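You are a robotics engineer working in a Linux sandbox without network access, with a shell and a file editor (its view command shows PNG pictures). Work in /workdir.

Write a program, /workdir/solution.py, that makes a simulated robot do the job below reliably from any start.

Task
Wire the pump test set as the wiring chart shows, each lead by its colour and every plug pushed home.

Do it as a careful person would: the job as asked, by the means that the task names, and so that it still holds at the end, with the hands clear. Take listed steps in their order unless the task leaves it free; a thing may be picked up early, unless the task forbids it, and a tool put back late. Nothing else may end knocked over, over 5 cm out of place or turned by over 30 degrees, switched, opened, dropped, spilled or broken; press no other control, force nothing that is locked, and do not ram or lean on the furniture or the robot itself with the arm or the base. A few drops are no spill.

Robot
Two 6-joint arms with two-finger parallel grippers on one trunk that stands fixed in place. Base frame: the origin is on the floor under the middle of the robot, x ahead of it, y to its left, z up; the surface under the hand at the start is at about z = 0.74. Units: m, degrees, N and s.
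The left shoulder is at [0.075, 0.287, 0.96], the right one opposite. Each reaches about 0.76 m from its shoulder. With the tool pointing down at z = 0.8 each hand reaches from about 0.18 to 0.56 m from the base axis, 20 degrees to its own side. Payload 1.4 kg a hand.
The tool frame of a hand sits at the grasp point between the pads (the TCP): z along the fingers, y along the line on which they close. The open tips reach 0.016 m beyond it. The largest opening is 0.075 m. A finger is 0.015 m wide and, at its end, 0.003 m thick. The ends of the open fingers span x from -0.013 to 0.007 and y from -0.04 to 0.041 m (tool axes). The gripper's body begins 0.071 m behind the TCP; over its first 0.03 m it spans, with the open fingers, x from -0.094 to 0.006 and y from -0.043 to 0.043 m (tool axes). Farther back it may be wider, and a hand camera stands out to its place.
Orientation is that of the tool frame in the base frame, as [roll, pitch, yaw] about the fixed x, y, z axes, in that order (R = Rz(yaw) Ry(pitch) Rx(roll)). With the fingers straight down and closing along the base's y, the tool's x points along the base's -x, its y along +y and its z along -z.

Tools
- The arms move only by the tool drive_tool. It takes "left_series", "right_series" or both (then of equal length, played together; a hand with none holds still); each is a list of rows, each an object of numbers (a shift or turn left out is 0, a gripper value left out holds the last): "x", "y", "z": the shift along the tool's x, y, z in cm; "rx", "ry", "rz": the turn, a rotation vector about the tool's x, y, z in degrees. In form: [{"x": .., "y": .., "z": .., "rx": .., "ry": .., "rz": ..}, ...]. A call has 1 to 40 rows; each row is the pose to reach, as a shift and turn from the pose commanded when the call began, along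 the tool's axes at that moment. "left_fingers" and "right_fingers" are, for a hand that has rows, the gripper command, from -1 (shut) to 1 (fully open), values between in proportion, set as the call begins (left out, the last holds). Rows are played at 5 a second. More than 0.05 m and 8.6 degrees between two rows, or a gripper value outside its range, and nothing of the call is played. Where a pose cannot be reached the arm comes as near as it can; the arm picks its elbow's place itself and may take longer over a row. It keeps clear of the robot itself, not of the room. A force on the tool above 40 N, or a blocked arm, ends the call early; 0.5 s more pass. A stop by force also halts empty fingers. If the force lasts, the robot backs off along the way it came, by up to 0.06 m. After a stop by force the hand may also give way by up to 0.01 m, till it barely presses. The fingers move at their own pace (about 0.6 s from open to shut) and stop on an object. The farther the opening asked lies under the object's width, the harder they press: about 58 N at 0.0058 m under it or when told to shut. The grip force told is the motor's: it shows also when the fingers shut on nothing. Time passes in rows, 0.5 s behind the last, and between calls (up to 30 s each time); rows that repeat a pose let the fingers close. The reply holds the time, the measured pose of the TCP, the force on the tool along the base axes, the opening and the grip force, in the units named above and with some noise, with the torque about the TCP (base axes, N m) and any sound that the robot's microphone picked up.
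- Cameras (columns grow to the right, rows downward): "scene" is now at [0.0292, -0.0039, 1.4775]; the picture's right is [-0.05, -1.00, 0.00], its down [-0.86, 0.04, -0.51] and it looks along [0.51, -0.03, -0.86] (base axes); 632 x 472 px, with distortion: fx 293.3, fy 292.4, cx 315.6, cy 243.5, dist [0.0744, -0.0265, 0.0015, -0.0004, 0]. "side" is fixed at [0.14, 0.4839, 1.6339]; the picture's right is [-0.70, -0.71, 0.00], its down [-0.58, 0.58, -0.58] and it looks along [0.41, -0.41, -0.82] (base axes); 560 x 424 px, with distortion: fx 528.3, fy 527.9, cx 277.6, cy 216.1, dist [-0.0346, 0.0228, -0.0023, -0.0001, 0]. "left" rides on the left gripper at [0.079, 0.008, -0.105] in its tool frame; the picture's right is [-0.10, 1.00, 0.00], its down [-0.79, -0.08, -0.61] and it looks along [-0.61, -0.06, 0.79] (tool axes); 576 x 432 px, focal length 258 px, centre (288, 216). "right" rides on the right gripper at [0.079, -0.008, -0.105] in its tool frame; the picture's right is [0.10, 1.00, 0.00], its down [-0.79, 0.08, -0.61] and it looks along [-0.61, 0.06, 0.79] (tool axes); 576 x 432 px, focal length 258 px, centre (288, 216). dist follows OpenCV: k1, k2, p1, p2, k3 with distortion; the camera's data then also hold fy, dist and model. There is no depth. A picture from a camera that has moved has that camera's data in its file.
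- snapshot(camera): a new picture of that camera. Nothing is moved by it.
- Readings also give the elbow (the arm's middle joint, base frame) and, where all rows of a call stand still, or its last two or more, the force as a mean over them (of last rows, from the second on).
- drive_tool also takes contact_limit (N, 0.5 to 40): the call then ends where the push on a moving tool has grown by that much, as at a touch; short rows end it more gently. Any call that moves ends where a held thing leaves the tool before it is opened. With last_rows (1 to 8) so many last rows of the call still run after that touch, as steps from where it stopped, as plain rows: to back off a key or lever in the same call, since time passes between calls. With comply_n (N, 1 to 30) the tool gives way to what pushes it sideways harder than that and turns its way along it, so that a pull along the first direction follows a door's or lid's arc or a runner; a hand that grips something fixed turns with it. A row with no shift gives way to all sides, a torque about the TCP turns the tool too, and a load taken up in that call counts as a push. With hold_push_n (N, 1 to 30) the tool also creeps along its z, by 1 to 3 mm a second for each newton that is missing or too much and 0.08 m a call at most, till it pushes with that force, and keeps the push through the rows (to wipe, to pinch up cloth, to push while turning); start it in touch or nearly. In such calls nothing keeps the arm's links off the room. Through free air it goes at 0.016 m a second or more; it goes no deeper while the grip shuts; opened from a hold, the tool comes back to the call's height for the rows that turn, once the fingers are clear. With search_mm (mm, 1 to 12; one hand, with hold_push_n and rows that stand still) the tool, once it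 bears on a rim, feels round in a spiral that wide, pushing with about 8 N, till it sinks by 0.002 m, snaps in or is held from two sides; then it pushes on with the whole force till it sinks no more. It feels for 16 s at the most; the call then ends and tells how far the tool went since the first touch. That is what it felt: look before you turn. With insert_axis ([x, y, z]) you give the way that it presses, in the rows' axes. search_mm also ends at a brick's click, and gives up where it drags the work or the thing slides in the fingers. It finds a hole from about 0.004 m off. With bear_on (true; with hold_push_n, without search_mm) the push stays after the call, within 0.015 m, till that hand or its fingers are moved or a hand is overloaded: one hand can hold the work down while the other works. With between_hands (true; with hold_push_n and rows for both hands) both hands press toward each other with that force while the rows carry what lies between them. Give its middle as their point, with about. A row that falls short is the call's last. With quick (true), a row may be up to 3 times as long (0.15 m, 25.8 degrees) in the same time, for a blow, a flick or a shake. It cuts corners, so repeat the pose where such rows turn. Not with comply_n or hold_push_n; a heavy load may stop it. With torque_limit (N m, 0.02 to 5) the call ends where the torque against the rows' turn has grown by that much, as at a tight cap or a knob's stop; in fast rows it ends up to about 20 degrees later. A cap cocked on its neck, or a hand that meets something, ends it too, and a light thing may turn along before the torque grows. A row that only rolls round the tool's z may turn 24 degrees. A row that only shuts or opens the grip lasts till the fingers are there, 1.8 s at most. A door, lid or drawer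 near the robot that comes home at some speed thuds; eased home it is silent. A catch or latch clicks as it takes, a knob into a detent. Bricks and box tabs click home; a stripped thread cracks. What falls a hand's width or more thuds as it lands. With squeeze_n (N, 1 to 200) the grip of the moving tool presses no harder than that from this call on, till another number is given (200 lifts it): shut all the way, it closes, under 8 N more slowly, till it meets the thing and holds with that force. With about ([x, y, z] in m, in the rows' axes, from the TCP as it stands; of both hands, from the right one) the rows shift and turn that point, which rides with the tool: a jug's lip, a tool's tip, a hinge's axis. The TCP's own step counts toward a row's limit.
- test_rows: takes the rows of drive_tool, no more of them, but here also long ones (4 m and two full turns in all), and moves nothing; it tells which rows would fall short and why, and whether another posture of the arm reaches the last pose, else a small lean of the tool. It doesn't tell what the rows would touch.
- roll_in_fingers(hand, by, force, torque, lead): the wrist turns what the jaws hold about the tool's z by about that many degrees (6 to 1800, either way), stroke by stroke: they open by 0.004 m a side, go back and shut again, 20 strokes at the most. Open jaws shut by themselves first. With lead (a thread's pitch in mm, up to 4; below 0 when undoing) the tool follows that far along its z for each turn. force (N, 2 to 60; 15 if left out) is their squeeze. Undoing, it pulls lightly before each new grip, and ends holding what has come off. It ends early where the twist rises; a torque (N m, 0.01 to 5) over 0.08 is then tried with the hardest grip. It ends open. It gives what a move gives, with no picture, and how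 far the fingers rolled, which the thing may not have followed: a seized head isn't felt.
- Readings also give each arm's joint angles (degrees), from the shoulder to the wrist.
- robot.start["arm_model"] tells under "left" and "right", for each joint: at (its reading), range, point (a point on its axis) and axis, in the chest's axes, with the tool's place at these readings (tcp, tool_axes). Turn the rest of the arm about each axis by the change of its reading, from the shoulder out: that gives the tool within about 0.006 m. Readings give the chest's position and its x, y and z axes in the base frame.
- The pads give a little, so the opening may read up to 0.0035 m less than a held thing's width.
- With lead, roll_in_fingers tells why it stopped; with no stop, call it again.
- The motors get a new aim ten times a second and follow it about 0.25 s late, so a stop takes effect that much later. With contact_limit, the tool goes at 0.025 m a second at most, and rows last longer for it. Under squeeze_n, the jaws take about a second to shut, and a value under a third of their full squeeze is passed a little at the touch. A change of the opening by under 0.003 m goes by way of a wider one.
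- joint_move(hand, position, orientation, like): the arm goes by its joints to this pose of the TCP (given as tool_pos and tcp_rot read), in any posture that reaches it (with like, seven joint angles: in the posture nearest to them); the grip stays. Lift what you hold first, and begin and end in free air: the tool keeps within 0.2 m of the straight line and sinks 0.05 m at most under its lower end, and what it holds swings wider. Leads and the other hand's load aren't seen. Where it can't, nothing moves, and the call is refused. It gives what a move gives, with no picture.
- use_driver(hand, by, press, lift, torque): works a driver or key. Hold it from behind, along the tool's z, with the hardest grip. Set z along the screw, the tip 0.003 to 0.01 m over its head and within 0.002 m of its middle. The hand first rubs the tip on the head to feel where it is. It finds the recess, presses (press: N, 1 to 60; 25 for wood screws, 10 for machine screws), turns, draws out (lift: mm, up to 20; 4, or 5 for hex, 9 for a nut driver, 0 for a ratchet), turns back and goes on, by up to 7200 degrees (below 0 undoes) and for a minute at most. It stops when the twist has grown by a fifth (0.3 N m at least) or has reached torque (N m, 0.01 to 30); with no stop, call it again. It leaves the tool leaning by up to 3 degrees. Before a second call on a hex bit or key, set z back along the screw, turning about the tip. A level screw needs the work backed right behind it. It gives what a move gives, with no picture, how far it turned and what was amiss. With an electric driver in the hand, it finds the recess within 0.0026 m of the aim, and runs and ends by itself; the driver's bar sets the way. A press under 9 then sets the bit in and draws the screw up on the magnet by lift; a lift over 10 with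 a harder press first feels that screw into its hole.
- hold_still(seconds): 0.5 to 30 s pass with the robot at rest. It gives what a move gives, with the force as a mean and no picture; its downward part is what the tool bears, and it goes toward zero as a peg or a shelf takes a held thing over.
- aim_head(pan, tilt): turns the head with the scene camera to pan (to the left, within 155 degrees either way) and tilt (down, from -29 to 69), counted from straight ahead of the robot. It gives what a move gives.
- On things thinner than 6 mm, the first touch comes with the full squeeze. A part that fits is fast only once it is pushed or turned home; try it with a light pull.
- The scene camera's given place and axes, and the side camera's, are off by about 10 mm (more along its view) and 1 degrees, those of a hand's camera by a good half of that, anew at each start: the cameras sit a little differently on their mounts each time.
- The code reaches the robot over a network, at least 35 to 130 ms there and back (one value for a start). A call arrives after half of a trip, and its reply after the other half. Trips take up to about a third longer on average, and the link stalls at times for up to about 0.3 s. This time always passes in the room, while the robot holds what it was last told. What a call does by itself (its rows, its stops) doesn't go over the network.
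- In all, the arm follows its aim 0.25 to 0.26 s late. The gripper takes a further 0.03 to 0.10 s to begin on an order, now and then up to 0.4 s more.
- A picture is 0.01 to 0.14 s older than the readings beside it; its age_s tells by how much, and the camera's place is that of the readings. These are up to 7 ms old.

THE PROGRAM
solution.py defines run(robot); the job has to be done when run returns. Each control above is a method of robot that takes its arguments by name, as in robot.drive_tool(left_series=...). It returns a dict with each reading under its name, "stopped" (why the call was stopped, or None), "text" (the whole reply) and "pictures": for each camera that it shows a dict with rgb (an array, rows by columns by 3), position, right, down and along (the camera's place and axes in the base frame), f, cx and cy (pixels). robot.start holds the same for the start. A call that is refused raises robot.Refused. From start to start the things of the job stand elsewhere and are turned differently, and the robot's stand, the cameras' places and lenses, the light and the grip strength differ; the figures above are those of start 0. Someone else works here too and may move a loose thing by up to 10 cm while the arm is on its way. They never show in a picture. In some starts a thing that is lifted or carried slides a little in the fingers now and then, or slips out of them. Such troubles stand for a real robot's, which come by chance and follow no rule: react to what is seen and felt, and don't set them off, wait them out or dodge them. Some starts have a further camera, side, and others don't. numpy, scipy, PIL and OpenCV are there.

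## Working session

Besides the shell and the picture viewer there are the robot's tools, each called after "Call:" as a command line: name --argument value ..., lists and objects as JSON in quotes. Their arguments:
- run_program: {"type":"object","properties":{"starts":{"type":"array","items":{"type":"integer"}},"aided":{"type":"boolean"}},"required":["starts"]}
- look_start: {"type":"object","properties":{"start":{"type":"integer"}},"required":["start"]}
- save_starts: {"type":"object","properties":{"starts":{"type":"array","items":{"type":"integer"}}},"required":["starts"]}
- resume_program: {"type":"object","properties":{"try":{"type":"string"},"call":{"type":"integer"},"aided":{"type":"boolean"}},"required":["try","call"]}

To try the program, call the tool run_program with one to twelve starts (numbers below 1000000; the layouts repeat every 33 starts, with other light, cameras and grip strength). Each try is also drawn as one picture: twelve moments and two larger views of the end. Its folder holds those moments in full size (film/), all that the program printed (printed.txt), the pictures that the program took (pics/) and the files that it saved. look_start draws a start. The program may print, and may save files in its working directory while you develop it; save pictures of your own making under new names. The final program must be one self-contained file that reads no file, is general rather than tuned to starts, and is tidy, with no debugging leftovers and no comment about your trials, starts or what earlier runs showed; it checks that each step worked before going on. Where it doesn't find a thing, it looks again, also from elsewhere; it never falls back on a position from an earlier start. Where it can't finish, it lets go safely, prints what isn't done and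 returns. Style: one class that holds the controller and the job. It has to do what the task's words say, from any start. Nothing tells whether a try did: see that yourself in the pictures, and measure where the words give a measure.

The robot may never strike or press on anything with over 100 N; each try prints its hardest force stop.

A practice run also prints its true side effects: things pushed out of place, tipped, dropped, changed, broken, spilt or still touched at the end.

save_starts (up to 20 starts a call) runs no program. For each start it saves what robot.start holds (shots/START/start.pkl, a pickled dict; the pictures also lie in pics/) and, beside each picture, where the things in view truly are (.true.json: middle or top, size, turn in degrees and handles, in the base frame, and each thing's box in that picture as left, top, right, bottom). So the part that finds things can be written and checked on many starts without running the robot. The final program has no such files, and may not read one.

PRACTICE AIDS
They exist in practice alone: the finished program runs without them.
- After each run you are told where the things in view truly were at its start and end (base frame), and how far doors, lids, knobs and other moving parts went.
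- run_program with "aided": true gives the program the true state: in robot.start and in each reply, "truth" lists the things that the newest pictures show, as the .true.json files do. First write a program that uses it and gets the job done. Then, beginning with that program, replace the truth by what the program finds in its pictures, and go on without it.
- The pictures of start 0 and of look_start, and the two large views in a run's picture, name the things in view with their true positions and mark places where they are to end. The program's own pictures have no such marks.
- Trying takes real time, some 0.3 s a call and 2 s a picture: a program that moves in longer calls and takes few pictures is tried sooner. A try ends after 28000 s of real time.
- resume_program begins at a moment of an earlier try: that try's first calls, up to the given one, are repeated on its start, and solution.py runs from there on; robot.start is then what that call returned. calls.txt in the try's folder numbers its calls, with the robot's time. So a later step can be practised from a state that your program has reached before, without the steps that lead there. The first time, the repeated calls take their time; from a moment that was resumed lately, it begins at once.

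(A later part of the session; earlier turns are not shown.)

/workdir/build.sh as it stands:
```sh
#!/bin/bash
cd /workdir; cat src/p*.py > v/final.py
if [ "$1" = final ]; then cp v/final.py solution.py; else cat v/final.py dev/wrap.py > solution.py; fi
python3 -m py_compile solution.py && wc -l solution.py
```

```bash
cd /workdir && cat src/p5_job.py
```

```text
    # ------------------------------------------------------------------ surveying

    def socket_pose(self, socket):
        return self.box_pose(socket.box) @ frame((0, socket.y, 0))

    def open_sockets(self, colour):
        return [socket for socket in self.sockets if socket.colour == colour and not socket.done]

    def find_boxes(self):
        """Calibrate both cameras, find the three boxes, and learn which socket is which."""
        spots = (("left", 0.26, "ARRAY"), ("left", 0.03, "CONTROLLER"),
                 ("right", -0.29, "MOTOR"), ("right", -0.06, "CONTROLLER"))
        for attempt, (x, shift) in enumerate(((0.38, 0), (0.35, 0.06), (0.35, -0.06), (0.38, 0.12),
                                              (0.38, -0.12))):
            for hand, y, expected in spots:
                self.travel(hand, hand_frame((x, y + shift, 0.88), tilt=48))
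                view, arm = self.look(hand), self.arms[hand]
                if arm.mount is arm.told_mount and not self.calibrate(view):
                    continue
                self.place(view)
                for name in PANELS if attempt else [expected]:
                    if name not in self.boxes:
                        self.find_panel(view, name)
                for box in self.boxes.values():
                    self.learn_panel(view, box)
            if len(self.boxes) == len(PANELS) and all(
                    arm.mount is not arm.told_mount for arm in self.arms.values()):
                break
        else:
            raise Setback("the boxes were not all found")
        for colour, ends in CHART.items():
            for name, label in ends:
                box = self.boxes[name]
                self.sockets.append(Record(colour=colour, box=box, label=label, done=False,
                                           y=PANELS[name][1][box.labels.index(label)]))

    def face(self):
        """The x of the controller's panel, and the y that parts the two groups of leads."""
        pose = self.box_pose(self.boxes["CONTROLLER"])
        inner = {side: [side * self.socket_pose(socket)[1, 3] for socket in self.sockets
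                        if socket.box.name == "CONTROLLER" and self.side(socket.colour) == side]
                 for side in (1, -1)}
        return pose[0, 3], (min(inner[1]) - min(inner[-1])) / 2

    def side(self, colour):
        """1 for a lead that leaves the controller to the left, -1 for one to the right."""
        ys = {name == "CONTROLLER": self.box_pose(self.boxes[name])[1, 3] for name, _ in CHART[colour]}
        return 1 if ys[False] > ys[True] else -1

    def loose(self, colour):
        """The known loose plugs of a lead, from the middle of the bench outward."""
        return sorted((plug for plug in self.plugs if plug.colour == colour),
                      key=lambda plug: self.side(colour) * plug.pose[1, 3])

    def look_down(self, hand, x, y, yaw=0):
        """Look at the bench from above, and note where it is bare."""
        self.set_gap(hand, FULL_GAP)
        self.travel(hand, hand_frame((x, y, 0.9), yaw))
        view = self.look(hand)
        for box in self.boxes.values() if not any(socket.done for socket in self.sockets) else ():
            self.learn_panel(view, box)
        for pose, low, high in self.blocks():
            self.blank(view, carry(pose, corners(np.subtract(low, 0.003), np.add(high, 0.003))))
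        pixels, shown = self.bench_pixels(view)
        foreign = ramp(norm(self.off_wood(view), axis=2), 0.12, 0.2)
        self.clutter[shown] = sample(foreign, pixels)[shown]
        return view

    def survey(self, colours, hints=None, yaw=0):
        """Find the loose plugs of these colours: first near the hints, and without hints all over."""
        (face, divide), hints, thorough = self.face(), hints or [], hints is None
        half = [(0.06, 0.07), (0.18, 0.07), (0.18, 0.27), (0.1, 0.45), (0.06, 0.27)]
        spots = [(HANDS[side < 0], face - back, divide + side * out)
                 for side in (-1, 1) for back, out in half]
        spots[:0] = [(HANDS[self.side(colours[0]) < 0], np.clip(x + 0.03, face - 0.18, face - 0.06), y)
                     for x, y in hints]
        for hand, x, y in spots:
            wanted = [colour for colour in colours if len(self.open_sockets(colour)) > sum(
                plug.clear > CERTAIN for plug in self.loose(colour))]
            if not wanted and not thorough:
                return
            view = self.look_down(hand, x, y, yaw)
            for colour in wanted:
                self.note_plugs(colour, self.find_plugs(view, colour))

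    def note_plugs(self, colour, found):
        """Keep the clearest sightings of a colour, one for each of its loose plugs."""
        def near(plug, others, distance):
            return sum(other.colour == colour and norm(middle(other.pose) - middle(plug.pose)) < distance
                       for other in others)

        kept = []
        for plug in found:
            plug.clear -= 0.1 * near(plug, self.ghosts, 0.025)
        for plug in sorted(found + self.loose(colour), key=lambda plug: -plug.clear):
            if plug.clear > LIKELY and not near(plug, kept, 0.06):
                kept.append(plug)
        others = [plug for plug in self.plugs if plug.colour != colour]
        self.plugs = others + kept[:len(self.open_sockets(colour))]

    # ------------------------------------------------------------------ planning

    def grasp_pose(self, turn=0, roll=0, tilt=TILT):
        """The tool's pose in a lying plug's frame, with the fingertips on the bench."""
        reach = OVERHANG - 0.009 if tilt == TILT else BODY / 2
        pose = frame((-reach, 0, 0), turn, roll) @ hand_frame((-0.009 * tilt / TILT, 0, 0), tilt=tilt)
        drop = self.fingertip_level(pose, 2 * PLUG_RADIUS) + PLUG_RADIUS
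        return frame(carry(frame(yaw=turn), (0, drop * np.tan(np.radians(roll)), -drop))) @ pose

    def insertion_roll(self, hand, socket):
        """The best roll about the pin for pushing a plug home with this hand: (cost, roll)."""
        options, grasp = [], self.grasp_pose()
        for roll in np.array([0, -10, -20, -30, 10]) * SIDE[hand]:
            home = self.socket_pose(socket) @ frame(roll=roll)
            angles, margin = self.inverse(hand, home @ grasp)
            pressed = self.pressing(hand, angles, inv(grasp)[:3, 3], 30 * home[:3, 0])
            margin = min(margin, self.margin(hand, pressed) + 3,
                         self.inverse(hand, raised(home @ grasp, 0.03, 0.05), angles)[1])
            options.append((abs(roll) / 5 + max(0, 12 - margin) + 100 * (margin < 3), roll))
        return min(options)

    def awkwardness(self, hand, pose):
        """What it costs to come down to a tool pose, by the room and the joints' margin."""
        poses = [raised(pose, height) for height in (0, 0.02, 0.04, 0.06)]
        room = self.clearances(poses, self.hand_points(PICK_GAP)).min()
        margin = min(self.inverse(hand, pose)[1] for pose in poses[::3]) if room > 0.003 else 0
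        return max(0, 12 - room * 1000) + max(0, 10 - margin) if margin > 2 else np.inf

    def choose_grasp(self, job):
        """The cheapest hand and grasp for a job; with some, the plug can only be laid elsewhere."""
        options, best = [], None
        lying = frame((*job.plug.pose[:2, 3], TABLE + PLUG_RADIUS), heading(job.plug.pose))
        for hand in HANDS:
            if job.socket:
                onward, roll = self.insertion_roll(hand, job.socket)
            else:
                onward, roll = 40 * (SIDE[hand] != self.side(job.plug.colour)), 0
            for tilt, lean, turn in product((TILT, 10), (0, -8, 8, -15, 15, -22, 22), (0, -15, 15, 180)):
                direct = bool(job.socket) and tilt == TILT and turn != 180 and abs(lean) < 10 and onward < 100
                cost = abs(lean) / 4 + (lean / 10) ** 2 + min(abs(turn), 30) / 4 + 4 * (tilt != TILT)
                options.append(Record(hand=hand, direct=direct, turn=turn, tilt=tilt, lean=lean, roll=roll,
                                      cost=cost + (25 if job.socket and not direct else onward)))
        for option in sorted(options, key=lambda option: option.cost):
            if best and best.cost <= option.cost:
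                break
            option.pose = self.grasp_pose(option.turn, option.lean, option.tilt)
            option.cost += self.awkwardness(option.hand, lying @ option.pose)
            if option.cost < (best.cost if best else np.inf):
                best = option
        return best

    def resting_place(self, grasp, wish):
        """A bare place near a wished one where a plug can be laid down and taken up again."""
        face, options = self.face()[0], []
        patch = np.mgrid[-0.07:0.03:0.003, -0.024:0.025:0.003, 0:1].reshape(3, -1).T
        facing = heading(wish) if abs(heading(wish)) < 100 else np.sign(heading(wish)) * 90
        for back, shift, ease in product(np.arange(0.07, 0.215, 0.01), np.arange(-0.06, 0.061, 0.015),
                                         (1, 0.75, 0.5, 0)):
            pose = frame((face - back, wish[1, 3] + shift, TABLE + PLUG_RADIUS), facing * ease)
            cells = (carry(pose, patch) - BENCH[0, 0])[None, :, 1::-1] / CELL
            cost = 100 * abs(face - back - wish[0, 3]) + 200 * abs(shift) + 15 * (1 - ease)
            cost += 500 * max(0, face - 0.215 - carry(pose, (-0.045, 0, 0))[0])
            options.append((cost + 100 * sample(self.clutter, cells).mean(), pose))
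        held, best = self.grasp_pose(180 * (grasp.turn == 180), 0, grasp.tilt), (np.inf, None)
        for cost, pose in sorted(options, key=lambda option: option[0]):
            if cost >= best[0]:
                break
            cost += self.awkwardness(grasp.hand, pose @ held) + min(
                self.awkwardness(hand, pose @ self.grasp_pose()) for hand in HANDS)
            if cost < best[0]:
                best = cost, pose
        if best[1] is None:
            raise Setback("there is no place to lay the plug down")
        return best[1], best[1] @ held

    def jobs(self, colour):
        """What could be done next with a lead; the lowest rank is the most pressing.

        A finished lead loops over the bench, and a plug lifted from under the loop would hook it.
        So each lead is first drawn out to its own side. Then the leads are plugged in one by one,
        those near the boxes first, and the controller's end before the other.
        """
        (face, divide), side, plugs = self.face(), self.side(colour), self.loose(colour)
        sockets = sorted(self.open_sockets(colour), key=lambda socket: socket.box.name != "CONTROLLER")
        if len(plugs) == len(sockets) == 1:
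            yield Record(rank=-30, plug=plugs[0], socket=sockets[0], name=(colour, "last"))
        elif len(plugs) == len(sockets) == 2:
            x, y, _ = plugs[0].pose[:3, 3]
            for index in (0, 1):
                yield Record(rank=100 * (face - x) + 25 * index, plug=plugs[index], socket=sockets[index],
                             name=(colour, index))
            if side * (divide - y) > 0.025:
                yield Record(rank=-100, plug=plugs[1], socket=None, name=(colour, "draw"),
                             wish=frame((x, divide + side * (LEAD + 0.005), 0), side * 90))

    def next_job(self):
        """The most pressing job that can be done, with its grasp, or None."""
        jobs, best = [job for colour in CHART for job in self.jobs(colour)], None
        for job in jobs:
            job.rank += self.trouble[job.name]
        for job in sorted(jobs, key=lambda job: job.rank):
            if best and best.rank <= job.rank:
                break
            job.grasp = self.choose_grasp(job)
            job.rank += job.grasp.cost / 5 if job.grasp else np.inf
            if job.rank < (best.rank if best else np.inf):
                best = job
        return best

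    # ------------------------------------------------------------------ handling

    def land(self, hand, level):
        """Lower the hand until it rests on the bench, which is expected at that level."""
        drop = self.fingertip_level(self.pose(hand), self.gap(hand)) - level - 0.002
        for _ in range(10):
            pose = self.pose(hand)
            rows = self.path([pose, raised(pose, -max(drop, 0.0035))], 0.14)
            self.play(hand, [inv(pose) @ row for row in rows])
            if self.reply[hand + "_force"][2] > 4.5 or self.reply["stopped"]:
                return
            drop = 0
        raise Setback("the bench was not felt")

    def learn_bench(self, hand, plug):
        """Improve the calibration by fingertips that rest on the bench beside a plug."""
        def height(state):
            pose = self.correction(hand, self.angles(hand), state) @ self.read_pose(hand)
            return np.array([self.fingertip_level(pose, self.gap(hand)) - TABLE])

        seen = inv(self.pose(hand)) @ plug.pose
        self.learn(hand, 0.002 ** 2, height)
        plug.pose = frame((self.pose(hand) @ seen)[:3, 3], heading(self.pose(hand) @ seen))

    def pick(self, plug, grasp):
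        """Grasp a lying plug and lift it. Gives its pose in the tool frame, or None if it has moved."""
        hand, planned = grasp.hand, plug.pose
        self.set_gap(hand, PICK_GAP)
        plug.pose = frame((*planned[:2, 3], TABLE + PLUG_RADIUS), heading(planned))
        self.travel(hand, raised(plug.pose @ grasp.pose, 0.065) @ frame((0.01, 0, -0.008)))
        self.follow_plug(hand, plug, 0.04, LIKELY)
        change = inv(planned) @ plug.pose
        if abs(change[1, 3]) > 0.025 or abs(change[0, 3]) > 0.04 or abs(heading(change)) > 12:
            return None
        self.settle(hand, raised(plug.pose @ grasp.pose, 0.022), 0.005)
        self.follow_plug(hand, plug, 0.014, 0.6)
        for _ in range(4):
            self.settle(hand, raised(plug.pose @ grasp.pose, 0.014), 0.0015)
            self.land(hand, plug.pose[2, 3] - PLUG_RADIUS)
            self.follow_plug(hand, plug, 0.009, 0.55)
            self.learn_bench(hand, plug)
            centre = frame((-0.02, 0, 0))
            error = inv(plug.pose @ centre) @ self.pose(hand) @ inv(grasp.pose) @ centre
            self.debug5 = error
            if abs(error[0, 3]) < (0.0035 if grasp.direct else 0.006) and abs(error[1, 3]) < 0.0035:
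                break
            self.move(hand, raised(self.pose(hand), 0.018))
        else:
            raise Setback(f"the fingers did not come down beside the {plug.colour} plug")
        lying = inv(self.pose(hand)) @ plug.pose
        self.set_gap(hand, 0)
        if self.gap(hand) > 0.0138:
            # A cable is caught beside the plug: grip again just above it.
            self.set_gap(hand, PICK_GAP)
            self.settle(hand, raised(self.pose(hand), 0.0055), 0.001)
            lying = inv(self.pose(hand)) @ plug.pose
            self.set_gap(hand, 0)
        if not 0.009 < self.gap(hand) < 0.0138:
            self.set_gap(hand, PICK_GAP)
            raise Setback(f"the fingers did not close on the {plug.colour} plug alone")
        self.plugs = [other for other in self.plugs if other.colour != plug.colour]
        self.move(hand, raised(self.pose(hand), 0.06))
        pitch = np.degrees(np.arctan2(lying[2, 0], -lying[0, 0]))
        return frame(lying[:3, 3] * [1, 0, 1]) @ inv(hand_frame((0, 0, 0), tilt=pitch))

    def lay_down(self, grasp, wish):
        """Put a held plug down on a bare place; gives where that is."""
        place, pose = self.resting_place(grasp, wish)
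        self.travel(grasp.hand, raised(pose, 0.055))
        self.move(grasp.hand, raised(pose, 0.02), pace=0.5)
        self.land(grasp.hand, TABLE + 0.005)
        self.set_gap(grasp.hand, PICK_GAP)
        return place

    def watch(self, hand, socket, grip, panel=None):
        """See the panel and the held plug: from afar at first, then close by a known panel."""
        view = self.look(hand)
        grip = self.follow_grip(view, socket.colour, grip)
        plug = corners((-0.05, -0.007, -0.007), (0.004, 0.007, 0.007))
        self.blank(view, carry(view.tool @ grip, plug))
        for other in self.sockets:
            if other.done and other.box is socket.box:
                pose = self.box_pose(socket.box) if panel is None else panel
                self.blank(view, carry(pose @ frame((0, other.y, 0)), plug))
        if panel is None:
            panel = self.learn_panel(view, socket.box)
            self.debug7 = view, Record(pose=panel, clear=self.debug2[1])
            return panel, grip
        seen, _, share = self.fit_panel(view, socket.box, panel, doubt(3, 1), reaches=(6, 4, 3, 2, 1.5, 1.5))
        self.debug7 = view, Record(pose=seen, clear=share)
        return seen if share > 0.5 else panel, grip

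    def insert(self, hand, socket, grip, roll):
        """Bring a held plug to its socket and push it in until it snaps home."""
        def aim(standoff, side=0.0, up=0.0):
            return panel @ frame((-PIN - standoff, socket.y + side, up), roll=roll) @ inv(grip)

        def tip():
            return carry(grip, (PIN, 0, 0))

        def depth():
            return carry(inv(panel) @ self.pose(hand), tip())[0]

        for standoff, side, up in ((0.035, 0, 0.08), (0.06, 0.03, 0.09), (0.06, -0.03, 0.06)):
            panel = self.box_pose(socket.box)
            self.travel(hand, aim(standoff, side, up), tip()[None])
            panel, grip = self.watch(hand, socket, grip)
            if panel is not None:
                break
        else:
            raise Setback(f"the {socket.box.name} panel was not recognised")
        along, _, up = middle(self.grasp_pose() @ grip) + [BODY / 2, 0, 0]
        self.debug6 = 'grip', along, np.array([up])
        if not -0.006 < along < 0.008 or abs(up) > 0.005:
            raise Setback(f"the {socket.colour} plug sits badly in the fingers")
        self.move(hand, aim(0.02, up=0.02))
        self.settle(hand, aim(0.01), 0.003, tip())
        for side, up in ((0, 0), (0, 0.004), (0, -0.004), (0.003, 0), (-0.003, 0)):
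            panel, grip = self.watch(hand, socket, grip, panel)
            self.settle(hand, aim(0.007, side, up), 0.0013, tip())
            axis, heard = panel[:3, 0], len(self.sounds)
            self.debug6 = 'before', depth(), carry(inv(panel) @ self.pose(hand), tip())[1:] - [socket.y, 0]
            self.push(hand, tip(), axis, ((0.007, 1), (0.011, 5), (0.016, 10), (0.017, 16), (0.017, 16),
                                          (0.014, 0)))
            self.debug6 = 'felt', depth(), carry(inv(panel) @ self.pose(hand), tip())[1:] - [socket.y, 0]
            for force, least in ((25, 0.002), (32, 0.005)):
                if "snap" not in self.sounds[heard:] and depth() > least:
                    self.push(hand, tip(), axis, ((0.004, force), (0.004, force), (0.003, 0)))
                    self.debug6 = force, depth(), carry(inv(panel) @ self.pose(hand), tip())[1:] - [socket.y, 0]
            if "snap" in self.sounds[heard:]:
                socket.done = True
                self.set_gap(hand, PICK_GAP)
                self.move(hand, raised(self.pose(hand), 0.02, 0.008), raised(self.pose(hand), 0.05, 0.03))
                return
            back = max(depth(), 0) + 0.012
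            self.push(hand, tip(), -axis, ((back / 2, 8), (back, 0)))
            self.settle(hand, aim(0.01), 0.003, tip())
        self.move(hand, aim(0.035, up=0.03))
        raise Setback(f"the {socket.colour} plug did not go into its socket")

    def holding(self, hand):
        return self.gap(hand) > 0.003 and self.reply[hand + "_finger_force"] > 20

    def attempt(self, step, *arguments):
        """Carry out a step and give its result, or say why it failed and give None."""
        try:
            return step(*arguments)
        except Setback as setback:
            print(f"Setback: {setback}.")
            return None

    def clear_hand(self, hand):
        """Open the fingers and rise clear of the leads."""
        self.set_gap(hand, max(self.gap(hand), PICK_GAP))
        pose = self.pose(hand)
        if pose[2, 3] < TABLE + 0.07:
            self.move(hand, raised(pose, TABLE + 0.085 - pose[2, 3]))

    def carry_out(self, job):
        """Take a plug to its socket or to a better place, and find what is then loose of its lead."""
        plug, grasp, colour = job.plug, job.grasp, job.plug.colour
        others = [other.pose[:2, 3] for other in self.loose(colour) if other is not plug]
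        self.trouble[job.name] += 12
        grip = self.attempt(self.pick, plug, grasp)
        if grip is not None and grasp.direct:
            self.attempt(self.insert, grasp.hand, job.socket, grip, grasp.roll)
        place = self.socket_pose(job.socket) if job.socket and job.socket.done else plug.pose
        for wish in (plug.pose if job.socket else job.wish, plug.pose):
            if self.holding(grasp.hand):
                laid = self.attempt(self.lay_down, grasp, wish)
                place = place if laid is None else laid
        self.attempt(self.clear_hand, grasp.hand)
        done = bool(job.socket) and job.socket.done
        reach = 0.36 if done else 0.46
        hints = [(x, np.clip(y, place[1, 3] - reach, place[1, 3] + reach)) for x, y in others]
        self.attempt(self.survey, [colour], ([] if done else [middle(place)[:2]]) + hints)

    def work(self):
        self.find_boxes()
        self.survey(list(CHART))
        searches = [-20, 20, 0]
        for _ in range(45):
            missing = [colour for colour in CHART if self.open_sockets(colour)]
            job = self.next_job()
            if job:
                self.carry_out(job)
            elif missing and searches:
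                self.plugs = []
                self.attempt(self.survey, missing, [], searches.pop())
            else:
                break
        for hand in HANDS:
            self.park(hand)


def run(robot):
    Wiring(robot).work()
```

```bash
cd /workdir && cat src/p1_head.py src/p2_arm.py
```

```text
"""Wire the pump test set: find the boxes, read their labels, and plug in five leads.

Poses are 4 x 4 matrices. A plug's frame lies where its pin leaves the body, a socket's
frame on the panel; both have x along the pin and z up, so they coincide when it is home.
"""
from collections import Counter
from itertools import product
from types import SimpleNamespace as Record

import cv2
import numpy as np
from numpy.linalg import inv, norm
from scipy.optimize import linear_sum_assignment
from scipy.spatial.transform import Rotation

HANDS = ("left", "right")
SIDE = {"left": 1, "right": -1}
TABLE = 0.74

# The arms: joint stiffness (N m / rad), how far a joint's reading may be off and its play
# (rad), and a posture from which inverse kinematics starts.
STIFFNESS = np.array([80, 80, 80, 10, 10, 10])
JOINT_ERROR, JOINT_PLAY = np.radians([1, 1.3, 1.3, 2, 2, 2.2]), np.radians(0.4)
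POSTURE = np.radians([0, 25, 110, 20, 90, 0])

# The wiring chart: the two sockets of each lead.
CHART = {
    "red": (("ARRAY", "+"), ("CONTROLLER", "P+")),
    "black": (("ARRAY", "_"), ("CONTROLLER", "P-")),
    "brown": (("CONTROLLER", "U"), ("MOTOR", "U")),
    "blue": (("CONTROLLER", "V"), ("MOTOR", "V")),
    "yellow": (("CONTROLLER", "W"), ("MOTOR", "W")),
}

# Front panels: width, sockets from left to right, and the labels to be found over them.
PANELS = {
    "ARRAY": (0.096, (0.021, -0.021), ("+", "_")),
    "CONTROLLER": (0.234, (0.09, 0.05, -0.01, -0.05, -0.09), ("P+", "P-", "U", "V", "W")),
    "MOTOR": (0.136, (0.042, 0.0, -0.042), ("U", "V", "W")),
}
# What stands on a box: how far behind its panel that begins, and how high above the sockets.
ROOFS = {"ARRAY": (0, 0.054), "CONTROLLER": (0.004, 0.074), "MOTOR": (0.015, 0.1)}
SOCKET_HEIGHT, SOCKET_RADIUS, PANEL_TOP = 0.045, 0.009, 0.054
LABEL_LINE, TITLE_LINE, LETTER_UNIT, INK_PIXEL = 0.0147, 0.0355, 0.00094, 0.00025

# A plug: its pin, and its body, boot and cable as prisms of (sides, (x, radius), (x, radius)).
PIN, BODY, PLUG_RADIUS, LEAD = 0.016, 0.03, 0.0063, 0.486
PLUG_PARTS = ((8, (0, 0.0068), (-BODY, 0.0068)), (16, (-BODY, 0.0046), (-0.043, 0.0026)),
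              (16, (-0.043, 0.0024), (-0.049, 0.0024)))

# How each colour differs from the bench in log(R/G), log(G/B): direction and strength.
TINTS = {"red": (-3, 0.9), "black": (-126, 0.25), "brown": (26, 0.28), "blue": (-133, 0.9),
         "yellow": (89, 0.95)}
VEIL, FAINT_EDGE = 20, 0.012
# How clear a sighting of a plug has to be to be noted, and to end the search for it.
LIKELY, CERTAIN = 0.95, 1.3

# The strip of the bench that is mapped, in cells of this size.
CELL = 0.002
BENCH = np.mgrid[0.16:0.56:CELL, -0.7:0.7:CELL, TABLE + PLUG_RADIUS:1:1][..., 0].transpose(1, 2, 0)

# One finger in the tool frame, with y counted outward from its pad.
FINGER_BACK = np.array([(0.004, 0.0022, 0.0155), (0.004, 0.007, -0.0114), (0.004, 0.0098, -0.0194),
                        (0.004, 0.0188, -0.0407), (0.003, 0.026, -0.054), (0.003, 0.026, -0.068)])
FINGER_FRONT = np.array([(0.003, 0, 0.0157), (-0.0074, 0, 0.0155), (-0.0205, 0, 0.0009),
                         (-0.0437, 0.001, -0.0276), (-0.064, 0, -0.041), (-0.089, 0, -0.048)])
# The gripper's body and the camera, as opposite corners.
HAND_BLOCKS = (((-0.094, -0.044, -0.13), (0.006, 0.044, -0.071)),
               ((0.052, -0.028, -0.14), (0.1, 0.028, -0.095)))
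FULL_GAP, PICK_GAP = 0.075, 0.024

# A plug is held with the fingers tilted along it and its front this far ahead of the TCP.
TILT, OVERHANG = 37, 0.029


def arc(x, y, a, b, start, end):
    angles = np.radians(np.linspace(start, end, 16))
    return list(zip(x + a * np.cos(angles), y + b * np.sin(angles)))


def bowl(low, right):
    bend = arc(right - 3.4, (12.95 + low) / 2, 3.4, (12.95 - low) / 2, 90, -90)
    return [(2.8, 12.95), *bend, (2.8, low)]


# The lettering of the panels as (advance, strokes); "_" is the long minus sign.
STEM = [(2.85, -2), (2.85, 16)]
GLYPHS = {
    "A": (14.8, [[(1.3, -2), (7.4, 14.4), (13.5, -2)], [(4, 4.7), (11, 4.7)]]),
    "C": (14.8, [arc(7.9, 7.05, 5.6, 6.1, 30, 330)]),
    "E": (13.7, [STEM, [(2.8, 12.95), (11.2, 12.95)], [(2.8, 7.1), (10.6, 7.1)],
                 [(2.8, 1.15), (11.6, 1.15)]]),
    "L": (12.5, [STEM, [(2.8, 1.15), (10.7, 1.15)]]),
    "M": (17.1, [STEM, [(3.4, 15), (8.5, 0.2), (13.7, 15)], [(14.3, -2), (14.3, 16)]]),
    "N": (14.8, [STEM, [(3, 14), (11.9, 0)], [(12.1, -2), (12.1, 16)]]),
    "O": (15.9, [arc(7.95, 7.05, 5.65, 6.1, 0, 180), arc(7.95, 7.05, 5.65, 6.1, 180, 360)]),
    "P": (13.7, [STEM, bowl(6.1, 11.5)]),
    "R": (14.8, [STEM, bowl(6.5, 12.1), [(8.8, 6.3), (13.8, -2)]]),
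    "T": (12.5, [[(6.25, -2), (6.25, 13)], [(1.5, 12.95), (11, 12.95)]]),
    "U": (14.8, [[(2.7, 16), *arc(7.4, 5.2, 4.7, 4.2, 180, 360), (12.1, 16)]]),
    "V": (13.7, [[(1, 16), (6.85, 0), (12.7, 16)]]),
    "W": (19.3, [[(1.1, 16), (5.4, -0.4), (9.65, 14.4), (13.9, -0.4), (18.2, 16)]]),
    "Y": (13.7, [[(0.8, 16), (6.85, 6.2), (12.9, 16)], [(6.85, 6.2), (6.85, -2)]]),
    "+": (12.0, [[(2, 6.8), (10, 6.8)], [(6, 2.8), (6, 10.8)]]),
    "-": (6.8, [[(2, 5.3), (4.8, 5.3)]]),
    "_": (12.0, [[(1, 5.6), (11, 5.6)]]),
}


def frame(position=(0, 0, 0), yaw=0.0, roll=0.0, tilt=0.0):
    """A pose turned to the left by yaw, rolled about its x, then with its x raised by tilt."""
    pose = np.eye(4)
    pose[:3, :3] = Rotation.from_euler("ZXY", [yaw, roll, -tilt], degrees=True).as_matrix()
    pose[:3, 3] = position
    return pose


def hand_frame(position, yaw=0.0, roll=0.0, tilt=0.0):
    """A tool pose: fingers straight down at tilt 0, pointing along yaw at tilt 90."""
    return frame(position, yaw, roll, tilt) @ np.diag([-1.0, 1, -1, 1])


def hand_angles(pose):
    """The yaw, roll and tilt of a tool pose."""
    turn = Rotation.from_matrix(pose[:3, :3] * [-1, 1, -1])
    return turn.as_euler("ZXY", degrees=True) * [1, 1, -1]


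def twist(step):
    pose = np.eye(4)
    pose[:3, :3], pose[:3, 3] = Rotation.from_rotvec(step[3:6]).as_matrix(), step[:3]
    return pose


def untwist(pose):
    return np.r_[pose[:3, 3], Rotation.from_matrix(pose[:3, :3]).as_rotvec()]


def carry(pose, points):
    return np.asarray(points) @ pose[:3, :3].T + pose[:3, 3]


def heading(pose):
    return np.degrees(np.arctan2(pose[1, 0], pose[0, 0]))


def doubt(millimetres, degrees):
    """The covariance of a pose, along and about its own axes."""
    return np.diag(np.r_[np.ones(3) * millimetres / 1000, np.ones(3) * np.radians(degrees)] ** 2)


def project(view, points):
    local = (np.asarray(points) - view.eye[:3, 3]) @ view.eye[:3, :3]
    return view.centre + view.focal * local[..., :2] / np.maximum(local[..., 2:], 1e-3)


def sample(image, pixels):
    grid = np.clip(pixels, -9, 9999).astype(np.float32).reshape(len(pixels), -1, 2)
    values = cv2.remap(image, grid, None, cv2.INTER_LINEAR, borderMode=cv2.BORDER_REPLICATE)
    return values.reshape(pixels.shape[:-1] + image.shape[2:])


def segments(line, length):
    """Cut a polyline into pieces of about that length: (starts, ends)."""
    cuts = [np.linspace(a, b, max(2, int(round(norm(b - a) / length)) + 1))
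            for a, b in zip(line[:-1], line[1:])]
    return np.vstack([cut[:-1] for cut in cuts]), np.vstack([cut[1:] for cut in cuts])


def ramp(value, zero, one):
    return np.clip((value - zero) / (one - zero), 0, 1)


def raised(pose, height, back=0.0):
    return frame((-back, 0, height)) @ pose


def middle(plug_pose):
    return carry(plug_pose, (-BODY / 2, 0, 0))


def corners(low, high):
    return np.array(list(product(*zip(low, high))))


class Setback(Exception):
    """A step did not work out."""


class Wiring:
    """The controller of both arms and the wiring job."""

    def __init__(self, robot):
        self.robot, self.reply = robot, robot.start
        self.arms = {hand: self.load_arm(hand) for hand in HANDS}
        # What is learnt on the way: each arm's joint errors, then each box's x, y and yaw.
        self.state = np.zeros(21)
        self.state_cov = np.diag(np.r_[JOINT_ERROR, JOINT_ERROR, np.full(9, 0.1)] ** 2)
        self.boxes, self.sockets, self.plugs, self.ghosts = {}, [], [], []
        self.clutter, self.trouble, self.sounds = np.ones(BENCH.shape[:2], np.float32), Counter(), ""

    # ------------------------------------------------------------------ arms

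    def load_arm(self, hand):
        start = self.robot.start
        model, chest = start["arm_model"][hand], frame(start["chest position"])
        chest[:3, :3] = np.transpose(start["chest axes"])
        used = np.flatnonzero(norm(model["axis"], axis=1) > 0.5)
        axes = np.array(model["axis"])[used] @ chest[:3, :3].T
        tool = frame(model["tcp"])
        tool[:3, :3] = Rotation.from_matrix(np.transpose(model["tool_axes"])).as_matrix()
        mount = inv(self.read_pose(hand)) @ self.camera_pose(start["pictures"][hand])
        return Record(used=used, at=np.radians(model["at"])[used], tool=chest @ tool,
                      limits=np.radians(model["range"])[used].T, told_mount=mount, mount=mount,
                      points=carry(chest, model["point"])[used], slot=6 * HANDS.index(hand) + np.arange(6),
                      axes=axes / norm(axes, axis=1, keepdims=True))

    def read_pose(self, hand):
        pose = frame(self.reply[hand + "_tool_pos"])
        pose[:3, :3] = Rotation.from_euler("xyz", self.reply[hand + "_tcp_rot"], True).as_matrix()
        return pose

    def angles(self, hand):
        return np.radians(self.reply[hand + "_joint angles"])[self.arms[hand].used]

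    def gap(self, hand):
        return self.reply[hand + "_finger_gap"]

    def forward(self, hand, angles, point=(0, 0, 0)):
        """The tool's pose at these joint angles, and the Jacobian of a point on the tool."""
        arm, pose, links = self.arms[hand], np.eye(4), np.tile(np.eye(4), (6, 1, 1))
        links[:, :3, :3] = Rotation.from_rotvec(arm.axes * (angles - arm.at)[:, None]).as_matrix()
        links[:, :3, 3] = arm.points - np.einsum("nij,nj->ni", links[:, :3, :3], arm.points)
        points, axes = [], []
        for link, origin, axis in zip(links, arm.points, arm.axes):
            pose = pose @ link
            points.append(carry(pose, origin))
            axes.append(pose[:3, :3] @ axis)
        pose = pose @ arm.tool
        return pose, np.hstack([np.cross(axes, carry(pose, point) - points), axes]).T

    def inverse(self, hand, target, angles=POSTURE):
        """The joint angles for a tool pose, and the degrees they keep from their limits."""
        weights = np.array([1, 1, 1, 0.2, 0.2, 0.2])
        for _ in range(25):
            pose, slopes = self.forward(hand, angles)
            error = weights * np.r_[(target - pose)[:3, 3], untwist(target @ inv(pose))[3:]]
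            if norm(error) < 5e-5:
                return angles, self.margin(hand, angles)
            slopes = weights[:, None] * slopes
            step = np.linalg.solve(slopes.T @ slopes + 1e-4 * np.eye(6), slopes.T @ error)
            angles = angles + step * min(1, 0.5 / np.abs(step).max())
        return angles, -90

    def margin(self, hand, angles):
        low, high = self.arms[hand].limits
        return np.degrees(np.minimum(angles - low, high - angles).min())

    def correction(self, hand, angles, state):
        """What takes the tool's pose as read to where the tool truly is."""
        truly = self.forward(hand, angles + state[self.arms[hand].slot])[0]
        return truly @ inv(self.forward(hand, angles)[0])

    def pose(self, hand):
        return self.correction(hand, self.angles(hand), self.state) @ self.read_pose(hand)

    def learn(self, hand, noise, misfit):
        """A Kalman update of the state, by a misfit that would be zero if it were right."""
        rest = misfit(self.state)
        slopes = np.transpose([(misfit(self.state + step) - rest) / 1e-5 for step in np.eye(21) * 1e-5])
        play = slopes[:, self.arms[hand].slot] * JOINT_PLAY
        spread = slopes @ self.state_cov @ slopes.T + noise + play @ play.T
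        surprise = rest @ np.linalg.solve(spread, rest) / len(rest)
        self.debug3 = surprise
        gain = self.state_cov @ slopes.T @ inv(spread) / max(1, surprise / 3)
        self.state = self.state - gain @ rest
        self.state_cov = self.state_cov - gain @ slopes @ self.state_cov

    def play(self, hand, steps, **options):
        """Drive a hand through poses that are given in its present tool frame."""
        units = np.r_[np.full(3, 100), np.full(3, np.degrees(1))]
        rows = [dict(zip(("x", "y", "z", "rx", "ry", "rz"), (untwist(step) * units).tolist()))
                for step in steps]
        try:
            self.reply = self.robot.drive_tool(**{hand + "_series": rows}, **options)
        except self.robot.Refused as refusal:
            raise Setback(f"a move of the {hand} hand was refused ({refusal})") from refusal
        self.sounds += str(self.reply.get("heard", ""))

    def set_gap(self, hand, width):
        if abs(self.gap(hand) - width) > 0.002:
            self.play(hand, [np.eye(4)], **{hand + "_fingers": 2 * width / FULL_GAP - 1})

    @staticmethod
    def path(poses, pace=1.0):
        """Evenly spaced tool poses from the first of these poses through the others."""
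        points, rows = [np.r_[pose[:3, 3], hand_angles(pose)] for pose in poses], []
        for start, end in zip(points, points[1:]):
            count = max(norm((end - start)[:3]) / 0.03, np.abs(end - start)[3:].sum() / 8) / pace
            rows += [hand_frame(point[:3], *point[3:])
                     for point in np.linspace(start, end, int(count) + 2)[1:]]
        return rows

    def move(self, hand, *poses, pace=1.0):
        rows = [self.pose(hand)] + self.path([self.pose(hand), *poses], pace)
        for first in range(0, len(rows) - 1, 40):
            self.play(hand, [inv(rows[first]) @ row for row in rows[first + 1:first + 41]])
            if self.reply["stopped"]:
                raise Setback(f"the {hand} hand was {self.reply['stopped']}")

    def settle(self, hand, target, tolerance, point=(0, 0, 0)):
        """Repeat a move until a point of the tool is there, in spite of sag and friction."""
        for _ in range(6):
            error = inv(self.pose(hand)) @ target
            if norm(carry(error, point) - point) < tolerance and norm(untwist(error)[3:]) < 0.025:
                return
            self.move(hand, target, pace=0.4)

    def pressing(self, hand, angles, point, force):
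        """The joint angles to aim at, so that the soft joints press with a force at a point."""
        return angles + self.forward(hand, angles, point)[1][:3].T @ force / STIFFNESS

    def push(self, hand, point, direction, profile):
        """Press a point of the tool along a direction, through stages of (advance, force)."""
        angles = self.angles(hand)
        start, steps, stages = self.forward(hand, angles)[0], [], np.array([(0, 0), *profile])
        for stage, following in zip(stages, stages[1:]):
            count = np.max(np.abs(following - stage) / (0.0025, 3))
            for advance, force in np.linspace(stage, following, int(count) + 2)[1:]:
                angles = self.inverse(hand, frame(direction * advance) @ start, angles)[0]
                aim = self.pressing(hand, angles, point, direction * force)
                steps.append(inv(start) @ self.forward(hand, aim)[0])
        self.play(hand, steps)

    # ------------------------------------------------------------------ keeping clear

    def hand_points(self, gap):
        """Points along the edges of the fingers, the gripper's body and the camera."""
        lines = [self.finger(part, side, gap) for part in (FINGER_BACK, FINGER_FRONT) for side in (1, -1)]
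        lines += [corners(*block)[[0, 1, 3, 2, 6, 7, 5, 4, 0, 2, 3, 7, 6, 4, 5, 1]] for block in HAND_BLOCKS]
        return np.vstack([np.r_[segments(line, 0.01)[0], line] for line in lines])

    def fingertip_level(self, pose, gap):
        tips = np.r_[FINGER_BACK[:1], FINGER_FRONT[:2]]
        return min(carry(pose, self.finger(tips, side, gap))[:, 2].min() for side in (1, -1))

    def blocks(self):
        """The boxes and the plugs in them, as (pose, lower corner, upper corner)."""
        for name, box in self.boxes.items():
            pose, half, (behind, top) = self.box_pose(box), PANELS[name][0] / 2 + 0.002, ROOFS[name]
            yield pose, (0, -half, -SOCKET_HEIGHT), (0.1, half, PANEL_TOP)
            yield pose, (behind, -half, 0), (0.1, half, top)
        for socket in self.sockets:
            if socket.done:
                yield self.socket_pose(socket), (-0.05, -0.007, -0.007), (0, 0.007, 0.007)

    def clearances(self, poses, points):
        """For each tool pose, how near these points of the hand come to a box or a plug in one."""
        cloud, gaps = np.array([carry(pose, points) for pose in poses]), [np.ones(len(poses))]
        for pose, low, high in self.blocks():
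            local = carry(inv(pose), cloud)
            gaps.append(norm(local - np.clip(local, low, high), axis=2).min(axis=1))
        return np.min(gaps, axis=0)

    def travel(self, hand, goal, load=np.zeros((0, 3))):
        """Go to a pose by the most direct way that is clear, with the other hand parked."""
        self.park(HANDS[hand == "left"])
        start, points = self.pose(hand), np.r_[self.hand_points(self.gap(hand)), load]
        wanted = min(0.03, 0.9 * self.clearances([start, goal], points).min())
        ways = [[goal]] + [[raised(start, up, back), raised(goal, up, back), goal] for up, back in
                           ((0.01, 0.03), (0.02, 0.06), (0.06, 0.03), (0.06, 0.09), (0.11, 0.05))]
        self.move(hand, *max(ways, key=lambda way: min(
            wanted, self.clearances(self.path([start, *way], 0.5), points).min())))

    def park(self, hand):
        start, goal = self.pose(hand), hand_frame((0.26, 0.4 * SIDE[hand], 0.98))
        if norm(start[:3, 3] - goal[:3, 3]) > 0.05:
            self.move(hand, raised(start, max(0, 0.93 - start[2, 3]), 0.02), goal)
```

```bash
cd /workdir && cat dev/wrap.py; ./build.sh
```

```text
# ======================= development logging =======================
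import pickle, time
np.set_printoptions(precision=4, suppress=True, linewidth=200)
_Base = Wiring
def _p(T): return f"[{T[0,3]*1e3:.1f} {T[1,3]*1e3:.1f} {T[2,3]*1e3:.1f} y{heading(T):.1f} p{np.degrees(np.arcsin(T[2,0])):.1f}]"
class Wiring(_Base):
    def __init__(s, robot):
        s.f = open('log.txt', 'w'); s.n = 0; s.calls = 0; s.stage = ''
        super().__init__(robot)
    def log(s, *a): print(f"{s.calls:3d} t{s.reply['time_s']:.0f}", *a, file=s.f, flush=True)
    def __setattr__(s, k, v):
        object.__setattr__(s, k, v)
        if k in ('debug4', 'debug7'):
            view, r = v; plug = k == 'debug4'
            s.log('     see' if plug else '     pan', s.n, None if r.pose is None else _p(r.pose), 'in tool', None if r.pose is None else ((inv(view.tool) @ r.pose)[:3, 3] * 1000).round(1), f'{r.sharp:.2f} {r.tinted:.2f}' if plug else f'{r.clear:.2f}')
            if plug:
                m = s.plug_marks(view, r.pose[None]); px = m.pixels[0]; ok = np.sum(sample(view.grain, m.pixels) * m.grain, 2)[0] > .3; vis = sample(view.free, m.pixels)[0] > .5
            else:
                px, n, rr, found, vis, sw = s.debug; ok = found & (np.abs(rr) < .9)
            lo = np.clip(px.min(0) - 25, 0, [560, 420]).astype(int); hi = np.clip(px.max(0) + 25, lo + 8, [576, 432]).astype(int)
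            sc = min(2.5, 300 / max(hi - lo)); im = np.clip((view.rgb[..., ::-1] / 255) ** .7 * 270, 0, 255).astype(np.uint8)
            z = cv2.resize(im[lo[1]:hi[1], lo[0]:hi[0]], None, fx=sc, fy=sc, interpolation=cv2.INTER_CUBIC)
            for p, f, vv in zip(px, ok, vis):
                cv2.circle(z, tuple(((p - lo + .5) * sc).astype(int).tolist()), 0, (255, 128, 0) if not vv else (0, 255, 0) if f else (0, 0, 255), -1)
            cv2.imwrite(f"{'o' if plug else 'p'}{s.n:03d}.png", z)
        if k == 'debug5': s.log('     landed', _p(v), 'tips', round(s.fingertip_level(s.pose(s.hand), s.gap(s.hand)), 4), s.reply[s.hand + '_force'])
        if k == 'debug6': s.log('     depth', v[0], round(v[1] * 1000, 1), (v[2] * 1000).round(1), s.reply[s.hand + '_force'], [t[:3] for t in s.true(s.stage, True)])
    def true(s, colour, held=False, r=None):
        t = [t for t in (r or s.reply).get('truth') or [] if t['name'] == colour + ' plug']
        if held: t = sorted(t, key=lambda t: norm(t['centre'] - s.pose(s.hand)[:3, 3]))[:1]
        return [(*t['centre'], t['yaw'], t['tilt']) for t in t]
    def play(s, hand, steps, **o):
        super().play(hand, steps, **o); s.calls += 1; r = s.reply
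        if r['stopped'] or r.get('heard'): s.log('     !!', (r['stopped'] or '')[:70], r.get('heard'), r[hand + '_force'])
        if o and r[hand + '_finger_force'] > 5: s.log('     gap', r[hand + '_finger_gap'], r[hand + '_finger_force'])
    def settle(s, hand, target, tol, point=(0, 0, 0)):
        c = s.calls; super().settle(hand, target, tol, point); e = inv(s.pose(hand)) @ target
        if s.calls - c > 5: s.log('     settle', s.calls - c, round(norm(carry(e, point) - point) * 1000, 1), np.degrees(untwist(e)[3:]).round(1))
    def look(s, hand):
        r = s.robot.snapshot(camera=hand); s.calls += 1; s.n = s.calls; pic = r['pictures'][hand]
        pickle.dump(dict(pic={k: v for k, v in pic.items() if k != 'rgb'}, read={k: v for k, v in s.reply.items() if k not in ('pictures', 'truth', 'arm_model')}, truth=r.get('truth'),
                         state=s.state, mount=s.arms[hand].mount, hand=hand, stage=s.stage), open(f'm{s.n:03d}.pickle', 'wb'))
        return s.make_view(hand, pic, s.gap(hand))
    def survey(s, *a, **k):
        s.stage = 'survey'; c = s.calls; old = list(s.plugs); super().survey(*a, **k)
        if s.calls > c: s.log('survey', s.calls - c, *[f'{p.colour}[{p.pose[0,3]*1e3:.0f} {p.pose[1,3]*1e3:.0f} y{heading(p.pose):.0f}]{p.clear:.2f}' for p in s.plugs if not any(p is o for o in old)])
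    def find_boxes(s):
        super().find_boxes(); s.log('boxes', s.state[12:], [b.labels for b in s.boxes.values()])
    def carry_out(s, job):
        g = job.grasp; s.hand = g.hand; s.stage = job.plug.colour
        s.log('JOB', job.name, _p(job.plug.pose), *((job.socket.box.name[:4], job.socket.label) if job.socket else ()), g.hand, 'direct' if g.direct else 'lay', f'turn={g.turn} tilt={g.tilt} lean={g.lean} roll={g.roll} cost={g.cost:.0f}')
        super().carry_out(job)
    def clear_hand(s, hand):
        super().clear_hand(hand); s.log('  done', sum(x.done for x in s.sockets))
    def look_down(s, *a):
        v = super().look_down(*a); return v
    def next_job(s):
        s.robot.snapshot(camera='scene'); s.calls += 1
        cv2.imwrite('clutter.png', (s.clutter[::-1, ::-1] * 255).astype(np.uint8))
        return super().next_job()
    def lay_down(s, g, wish):
        r = super().lay_down(g, wish); s.log('  laid', _p(r), 'wish', _p(wish)); return r
_print = print
def run(robot):
    w = Wiring(robot)
    def print_(*a, **k):
        if 'file' in k or not str(a[0]).startswith('Setback'): _print(*a, **k)
        if 'file' not in k: w.log('  >>', *a)
    globals()['print'] = print_
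    try: w.work()
    finally:
        _print('calls', w.calls, 'done', sum(x.done for x in w.sockets), 'cpu', round(time.process_time()))
        robot.snapshot(camera='scene')
1313 solution.py
```

Call:
run_program --starts '[0,1,2,3]' --aided true

```text
start 0: the program ran to its end; ended at 2774 s after 1805 calls; force stops 10, the hardest at 40 N; side effects: none; picture: runs/022_start0/film.png
truly, at the start (base frame, m): blue patch lead middle [0.295, -0.019, 0.743]; blue plug middle [0.296, 0.209, 0.746], turned 0.0 degrees; blue plug middle [0.295, -0.247, 0.746], turned 0.0 degrees; red patch lead middle [0.35, 0.039, 0.743]; red plug middle [0.356, 0.267, 0.746], turned -1.0 degrees; red plug middle [0.344, -0.189, 0.746], turned -1.0 degrees; yellow patch lead middle [0.371, -0.074, 0.743]; yellow plug middle [0.375, 0.153, 0.746], turned -1.0 degrees; yellow plug middle [0.367, -0.302, 0.746], turned -1.0 degrees; black patch lead middle [0.407, 0.067, 0.743]; black plug middle [0.42, 0.295, 0.746], turned -3.0 degrees; black plug middle [0.394, -0.16, 0.746], turned -3.0 degrees; brown patch lead middle [0.457, -0.117, 0.743]; brown plug middle [0.475, 0.11, 0.746], turned -4.0 degrees; brown plug middle [0.439, -0.344, 0.746], turned -4.0 degrees
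truly, at the end (base frame, m): blue patch lead middle [0.385, -0.134, 0.761]; blue plug middle [0.498, -0.04, 0.785], turned -89.0 degrees; blue plug middle [0.498, -0.218, 0.785], turned 91.0 degrees; red patch lead middle [0.385, 0.189, 0.764]; red plug middle [0.497, 0.291, 0.785], turned -88.0 degrees; red plug middle [0.498, 0.1, 0.785], turned 91.0 degrees; yellow patch lead middle [0.383, -0.177, 0.767]; yellow plug middle [0.498, -0.08, 0.785], turned -90.0 degrees; yellow plug middle [0.498, -0.26, 0.785], turned 90.0 degrees; black patch lead middle [0.364, 0.169, 0.754]; black plug middle [0.367, 0.377, 0.746], turned -16.0 degrees; black plug middle [0.498, 0.06, 0.785], turned 91.0 degrees; brown patch lead middle [0.372, -0.183, 0.759]; brown plug middle [0.422, 0.003, 0.747], turned -58.0 degrees; brown plug middle [0.496, -0.302, 0.785], turned 91.0 degrees; torn diaphragm middle [0.34, 0.59, 0.749], turned -20.0 degrees
calls 1804 done 8 cpu 541

start 1: the program ran to its end; ended at 2796 s after 1899 calls; force stops 2, the hardest at 40 N; side effects: none; picture: runs/022_start1/film.png
truly, at the start (base frame, m): blue patch lead middle [0.316, -0.106, 0.743]; blue plug middle [0.317, 0.122, 0.746], turned 0.0 degrees; blue plug middle [0.315, -0.334, 0.746], turned 0.0 degrees; red patch lead middle [0.349, -0.016, 0.743]; red plug middle [0.348, 0.212, 0.746], turned 0.0 degrees; red plug middle [0.35, -0.244, 0.746], turned 0.0 degrees; yellow patch lead middle [0.374, -0.124, 0.743]; yellow plug middle [0.384, 0.104, 0.746], turned -3.0 degrees; yellow plug middle [0.363, -0.352, 0.746], turned -3.0 degrees; black patch lead middle [0.451, 0.031, 0.743]; black plug middle [0.439, 0.258, 0.746], turned 3.0 degrees; black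 plug middle [0.463, -0.197, 0.746], turned 3.0 degrees; brown patch lead middle [0.47, -0.061, 0.743]; brown plug middle [0.46, 0.167, 0.746], turned 3.0 degrees; brown plug middle [0.48, -0.289, 0.746], turned 3.0 degrees
truly, at the end (base frame, m): blue patch lead middle [0.384, -0.188, 0.764]; blue plug middle [0.498, -0.09, 0.785], turned -89.0 degrees; blue plug middle [0.497, -0.268, 0.785], turned 91.0 degrees; red patch lead middle [0.384, 0.139, 0.766]; red plug middle [0.497, 0.241, 0.785], turned -90.0 degrees; red plug middle [0.498, 0.05, 0.785], turned 91.0 degrees; yellow patch lead middle [0.382, -0.224, 0.771]; yellow plug middle [0.498, -0.13, 0.785], turned -90.0 degrees; yellow plug middle [0.497, -0.31, 0.785], turned 90.0 degrees; black patch lead middle [0.385, 0.103, 0.763]; black plug middle [0.498, 0.199, 0.785], turned -89.0 degrees; black plug middle [0.498, 0.01, 0.785], turned 91.0 degrees; brown patch lead middle [0.433, -0.23, 0.745]; brown plug middle [0.339, -0.201, 0.746], turned 68.0 degrees; brown plug middle [0.372, -0.371, 0.747], turned -55.0 degrees; torn diaphragm middle [0.34, 0.54, 0.749], turned -20.0 degrees
calls 1897 done 8 cpu 546

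start 2: the program ran to its end; ended at 2454 s after 1408 calls; force stops 11, the hardest at 40 N; side effects: none; picture: runs/022_start2/film.png
truly, at the start (base frame, m): blue patch lead middle [0.264, -0.164, 0.743]; blue plug middle [0.26, 0.064, 0.746], turned 1.0 degrees; blue plug middle [0.267, -0.392, 0.746], turned 1.0 degrees; red patch lead middle [0.308, 0.084, 0.743]; red plug middle [0.33, 0.31, 0.746], turned -6.0 degrees; red plug middle [0.285, -0.143, 0.746], turned -6.0 degrees; yellow patch lead middle [0.324, -0.108, 0.743]; yellow plug middle [0.332, 0.119, 0.746], turned -2.0 degrees; yellow plug middle [0.317, -0.336, 0.746], turned -2.0 degrees; black patch lead middle [0.409, 0.047, 0.743]; black plug middle [0.427, 0.274, 0.746], turned -6.0 degrees; black plug middle [0.424, -0.177, 0.746], turned 10.0 degrees; brown patch lead middle [0.386, -0.073, 0.744]; brown plug middle [0.408, 0.153, 0.746], turned -9.0 degrees; brown plug middle [0.402, -0.298, 0.746], turned 13.0 degrees
truly, at the end (base frame, m): blue patch lead middle [0.333, -0.185, 0.765]; blue plug middle [0.448, -0.09, 0.785], turned -88.0 degrees; blue plug middle [0.448, -0.268, 0.785], turned 92.0 degrees; red patch lead middle [0.334, 0.139, 0.765]; red plug middle [0.446, 0.241, 0.785], turned -90.0 degrees; red plug middle [0.448, 0.05, 0.785], turned 91.0 degrees; yellow patch lead middle [0.333, -0.226, 0.764]; yellow plug middle [0.447, -0.13, 0.785], turned -89.0 degrees; yellow plug middle [0.446, -0.31, 0.785], turned 90.0 degrees; black patch lead middle [0.335, 0.1, 0.765]; black plug middle [0.448, 0.199, 0.785], turned -89.0 degrees; black plug middle [0.447, 0.01, 0.785], turned 91.0 degrees; brown patch lead middle [0.325, -0.169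, 0.756]; brown plug middle [0.448, -0.05, 0.785], turned -90.0 degrees; brown plug middle [0.366, -0.369, 0.746], turned -154.0 degrees; torn diaphragm middle [0.29, 0.54, 0.749], turned -20.0 degrees
calls 1407 done 9 cpu 469

start 3: the program ran to its end; ended at 2577 s after 1449 calls; force stops 1, the hardest at 40 N; side effects: none; picture: runs/022_start3/film.png
truly, at the start (base frame, m): blue patch lead middle [0.257, -0.13, 0.743]; blue plug middle [0.269, 0.098, 0.746], turned -3.0 degrees; blue plug middle [0.244, -0.358, 0.746], turned -3.0 degrees; red patch lead middle [0.4, -0.008, 0.745]; red plug middle [0.294, 0.191, 0.746], turned 32.0 degrees; red plug middle [0.429, -0.225, 0.746], turned -13.0 degrees; yellow patch lead middle [0.395, -0.099, 0.744]; yellow plug middle [0.449, 0.121, 0.746], turned 170.0 degrees; yellow plug middle [0.358, -0.322, 0.746], turned -3.0 degrees; black patch lead middle [0.377, 0.011, 0.746]; black plug middle [0.379, 0.238, 0.746], turned -4.0 degrees; black plug middle [0.343, -0.213, 0.746], turned -18.0 degrees; brown patch lead middle [0.387, -0.1, 0.743]; brown plug middle [0.391, 0.128, 0.747], turned 0.0 degrees; brown plug middle [0.398, -0.328, 0.746], turned 1.0 degrees
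truly, at the end (base frame, m): blue patch lead middle [0.339, -0.195, 0.798]; blue plug middle [0.448, -0.09, 0.785], turned -90.0 degrees; blue plug middle [0.448, -0.268, 0.785], turned 91.0 degrees; red patch lead middle [0.334, 0.145, 0.764]; red plug middle [0.448, 0.241, 0.785], turned -90.0 degrees; red plug middle [0.448, 0.05, 0.785], turned -90.0 degrees; yellow patch lead middle [0.349, -0.252, 0.769]; yellow plug middle [0.448, -0.13, 0.785], turned 89.0 degrees; yellow plug middle [0.448, -0.31, 0.785], turned 90.0 degrees; black patch lead middle [0.346, 0.07, 0.775]; black plug middle [0.448, 0.199, 0.785], turned -91.0 degrees; black plug middle [0.447, 0.01, 0.785], turned 92.0 degrees; brown patch lead middle [0.359, -0.202, 0.772]; brown plug middle [0.448, -0.05, 0.785], turned -89.0 degrees; brown plug middle [0.448, -0.352, 0.785], turned 86.0 degrees; torn diaphragm middle [0.29, 0.54, 0.749], turned -20.0 degrees
calls 1448 done 10 cpu 742
```

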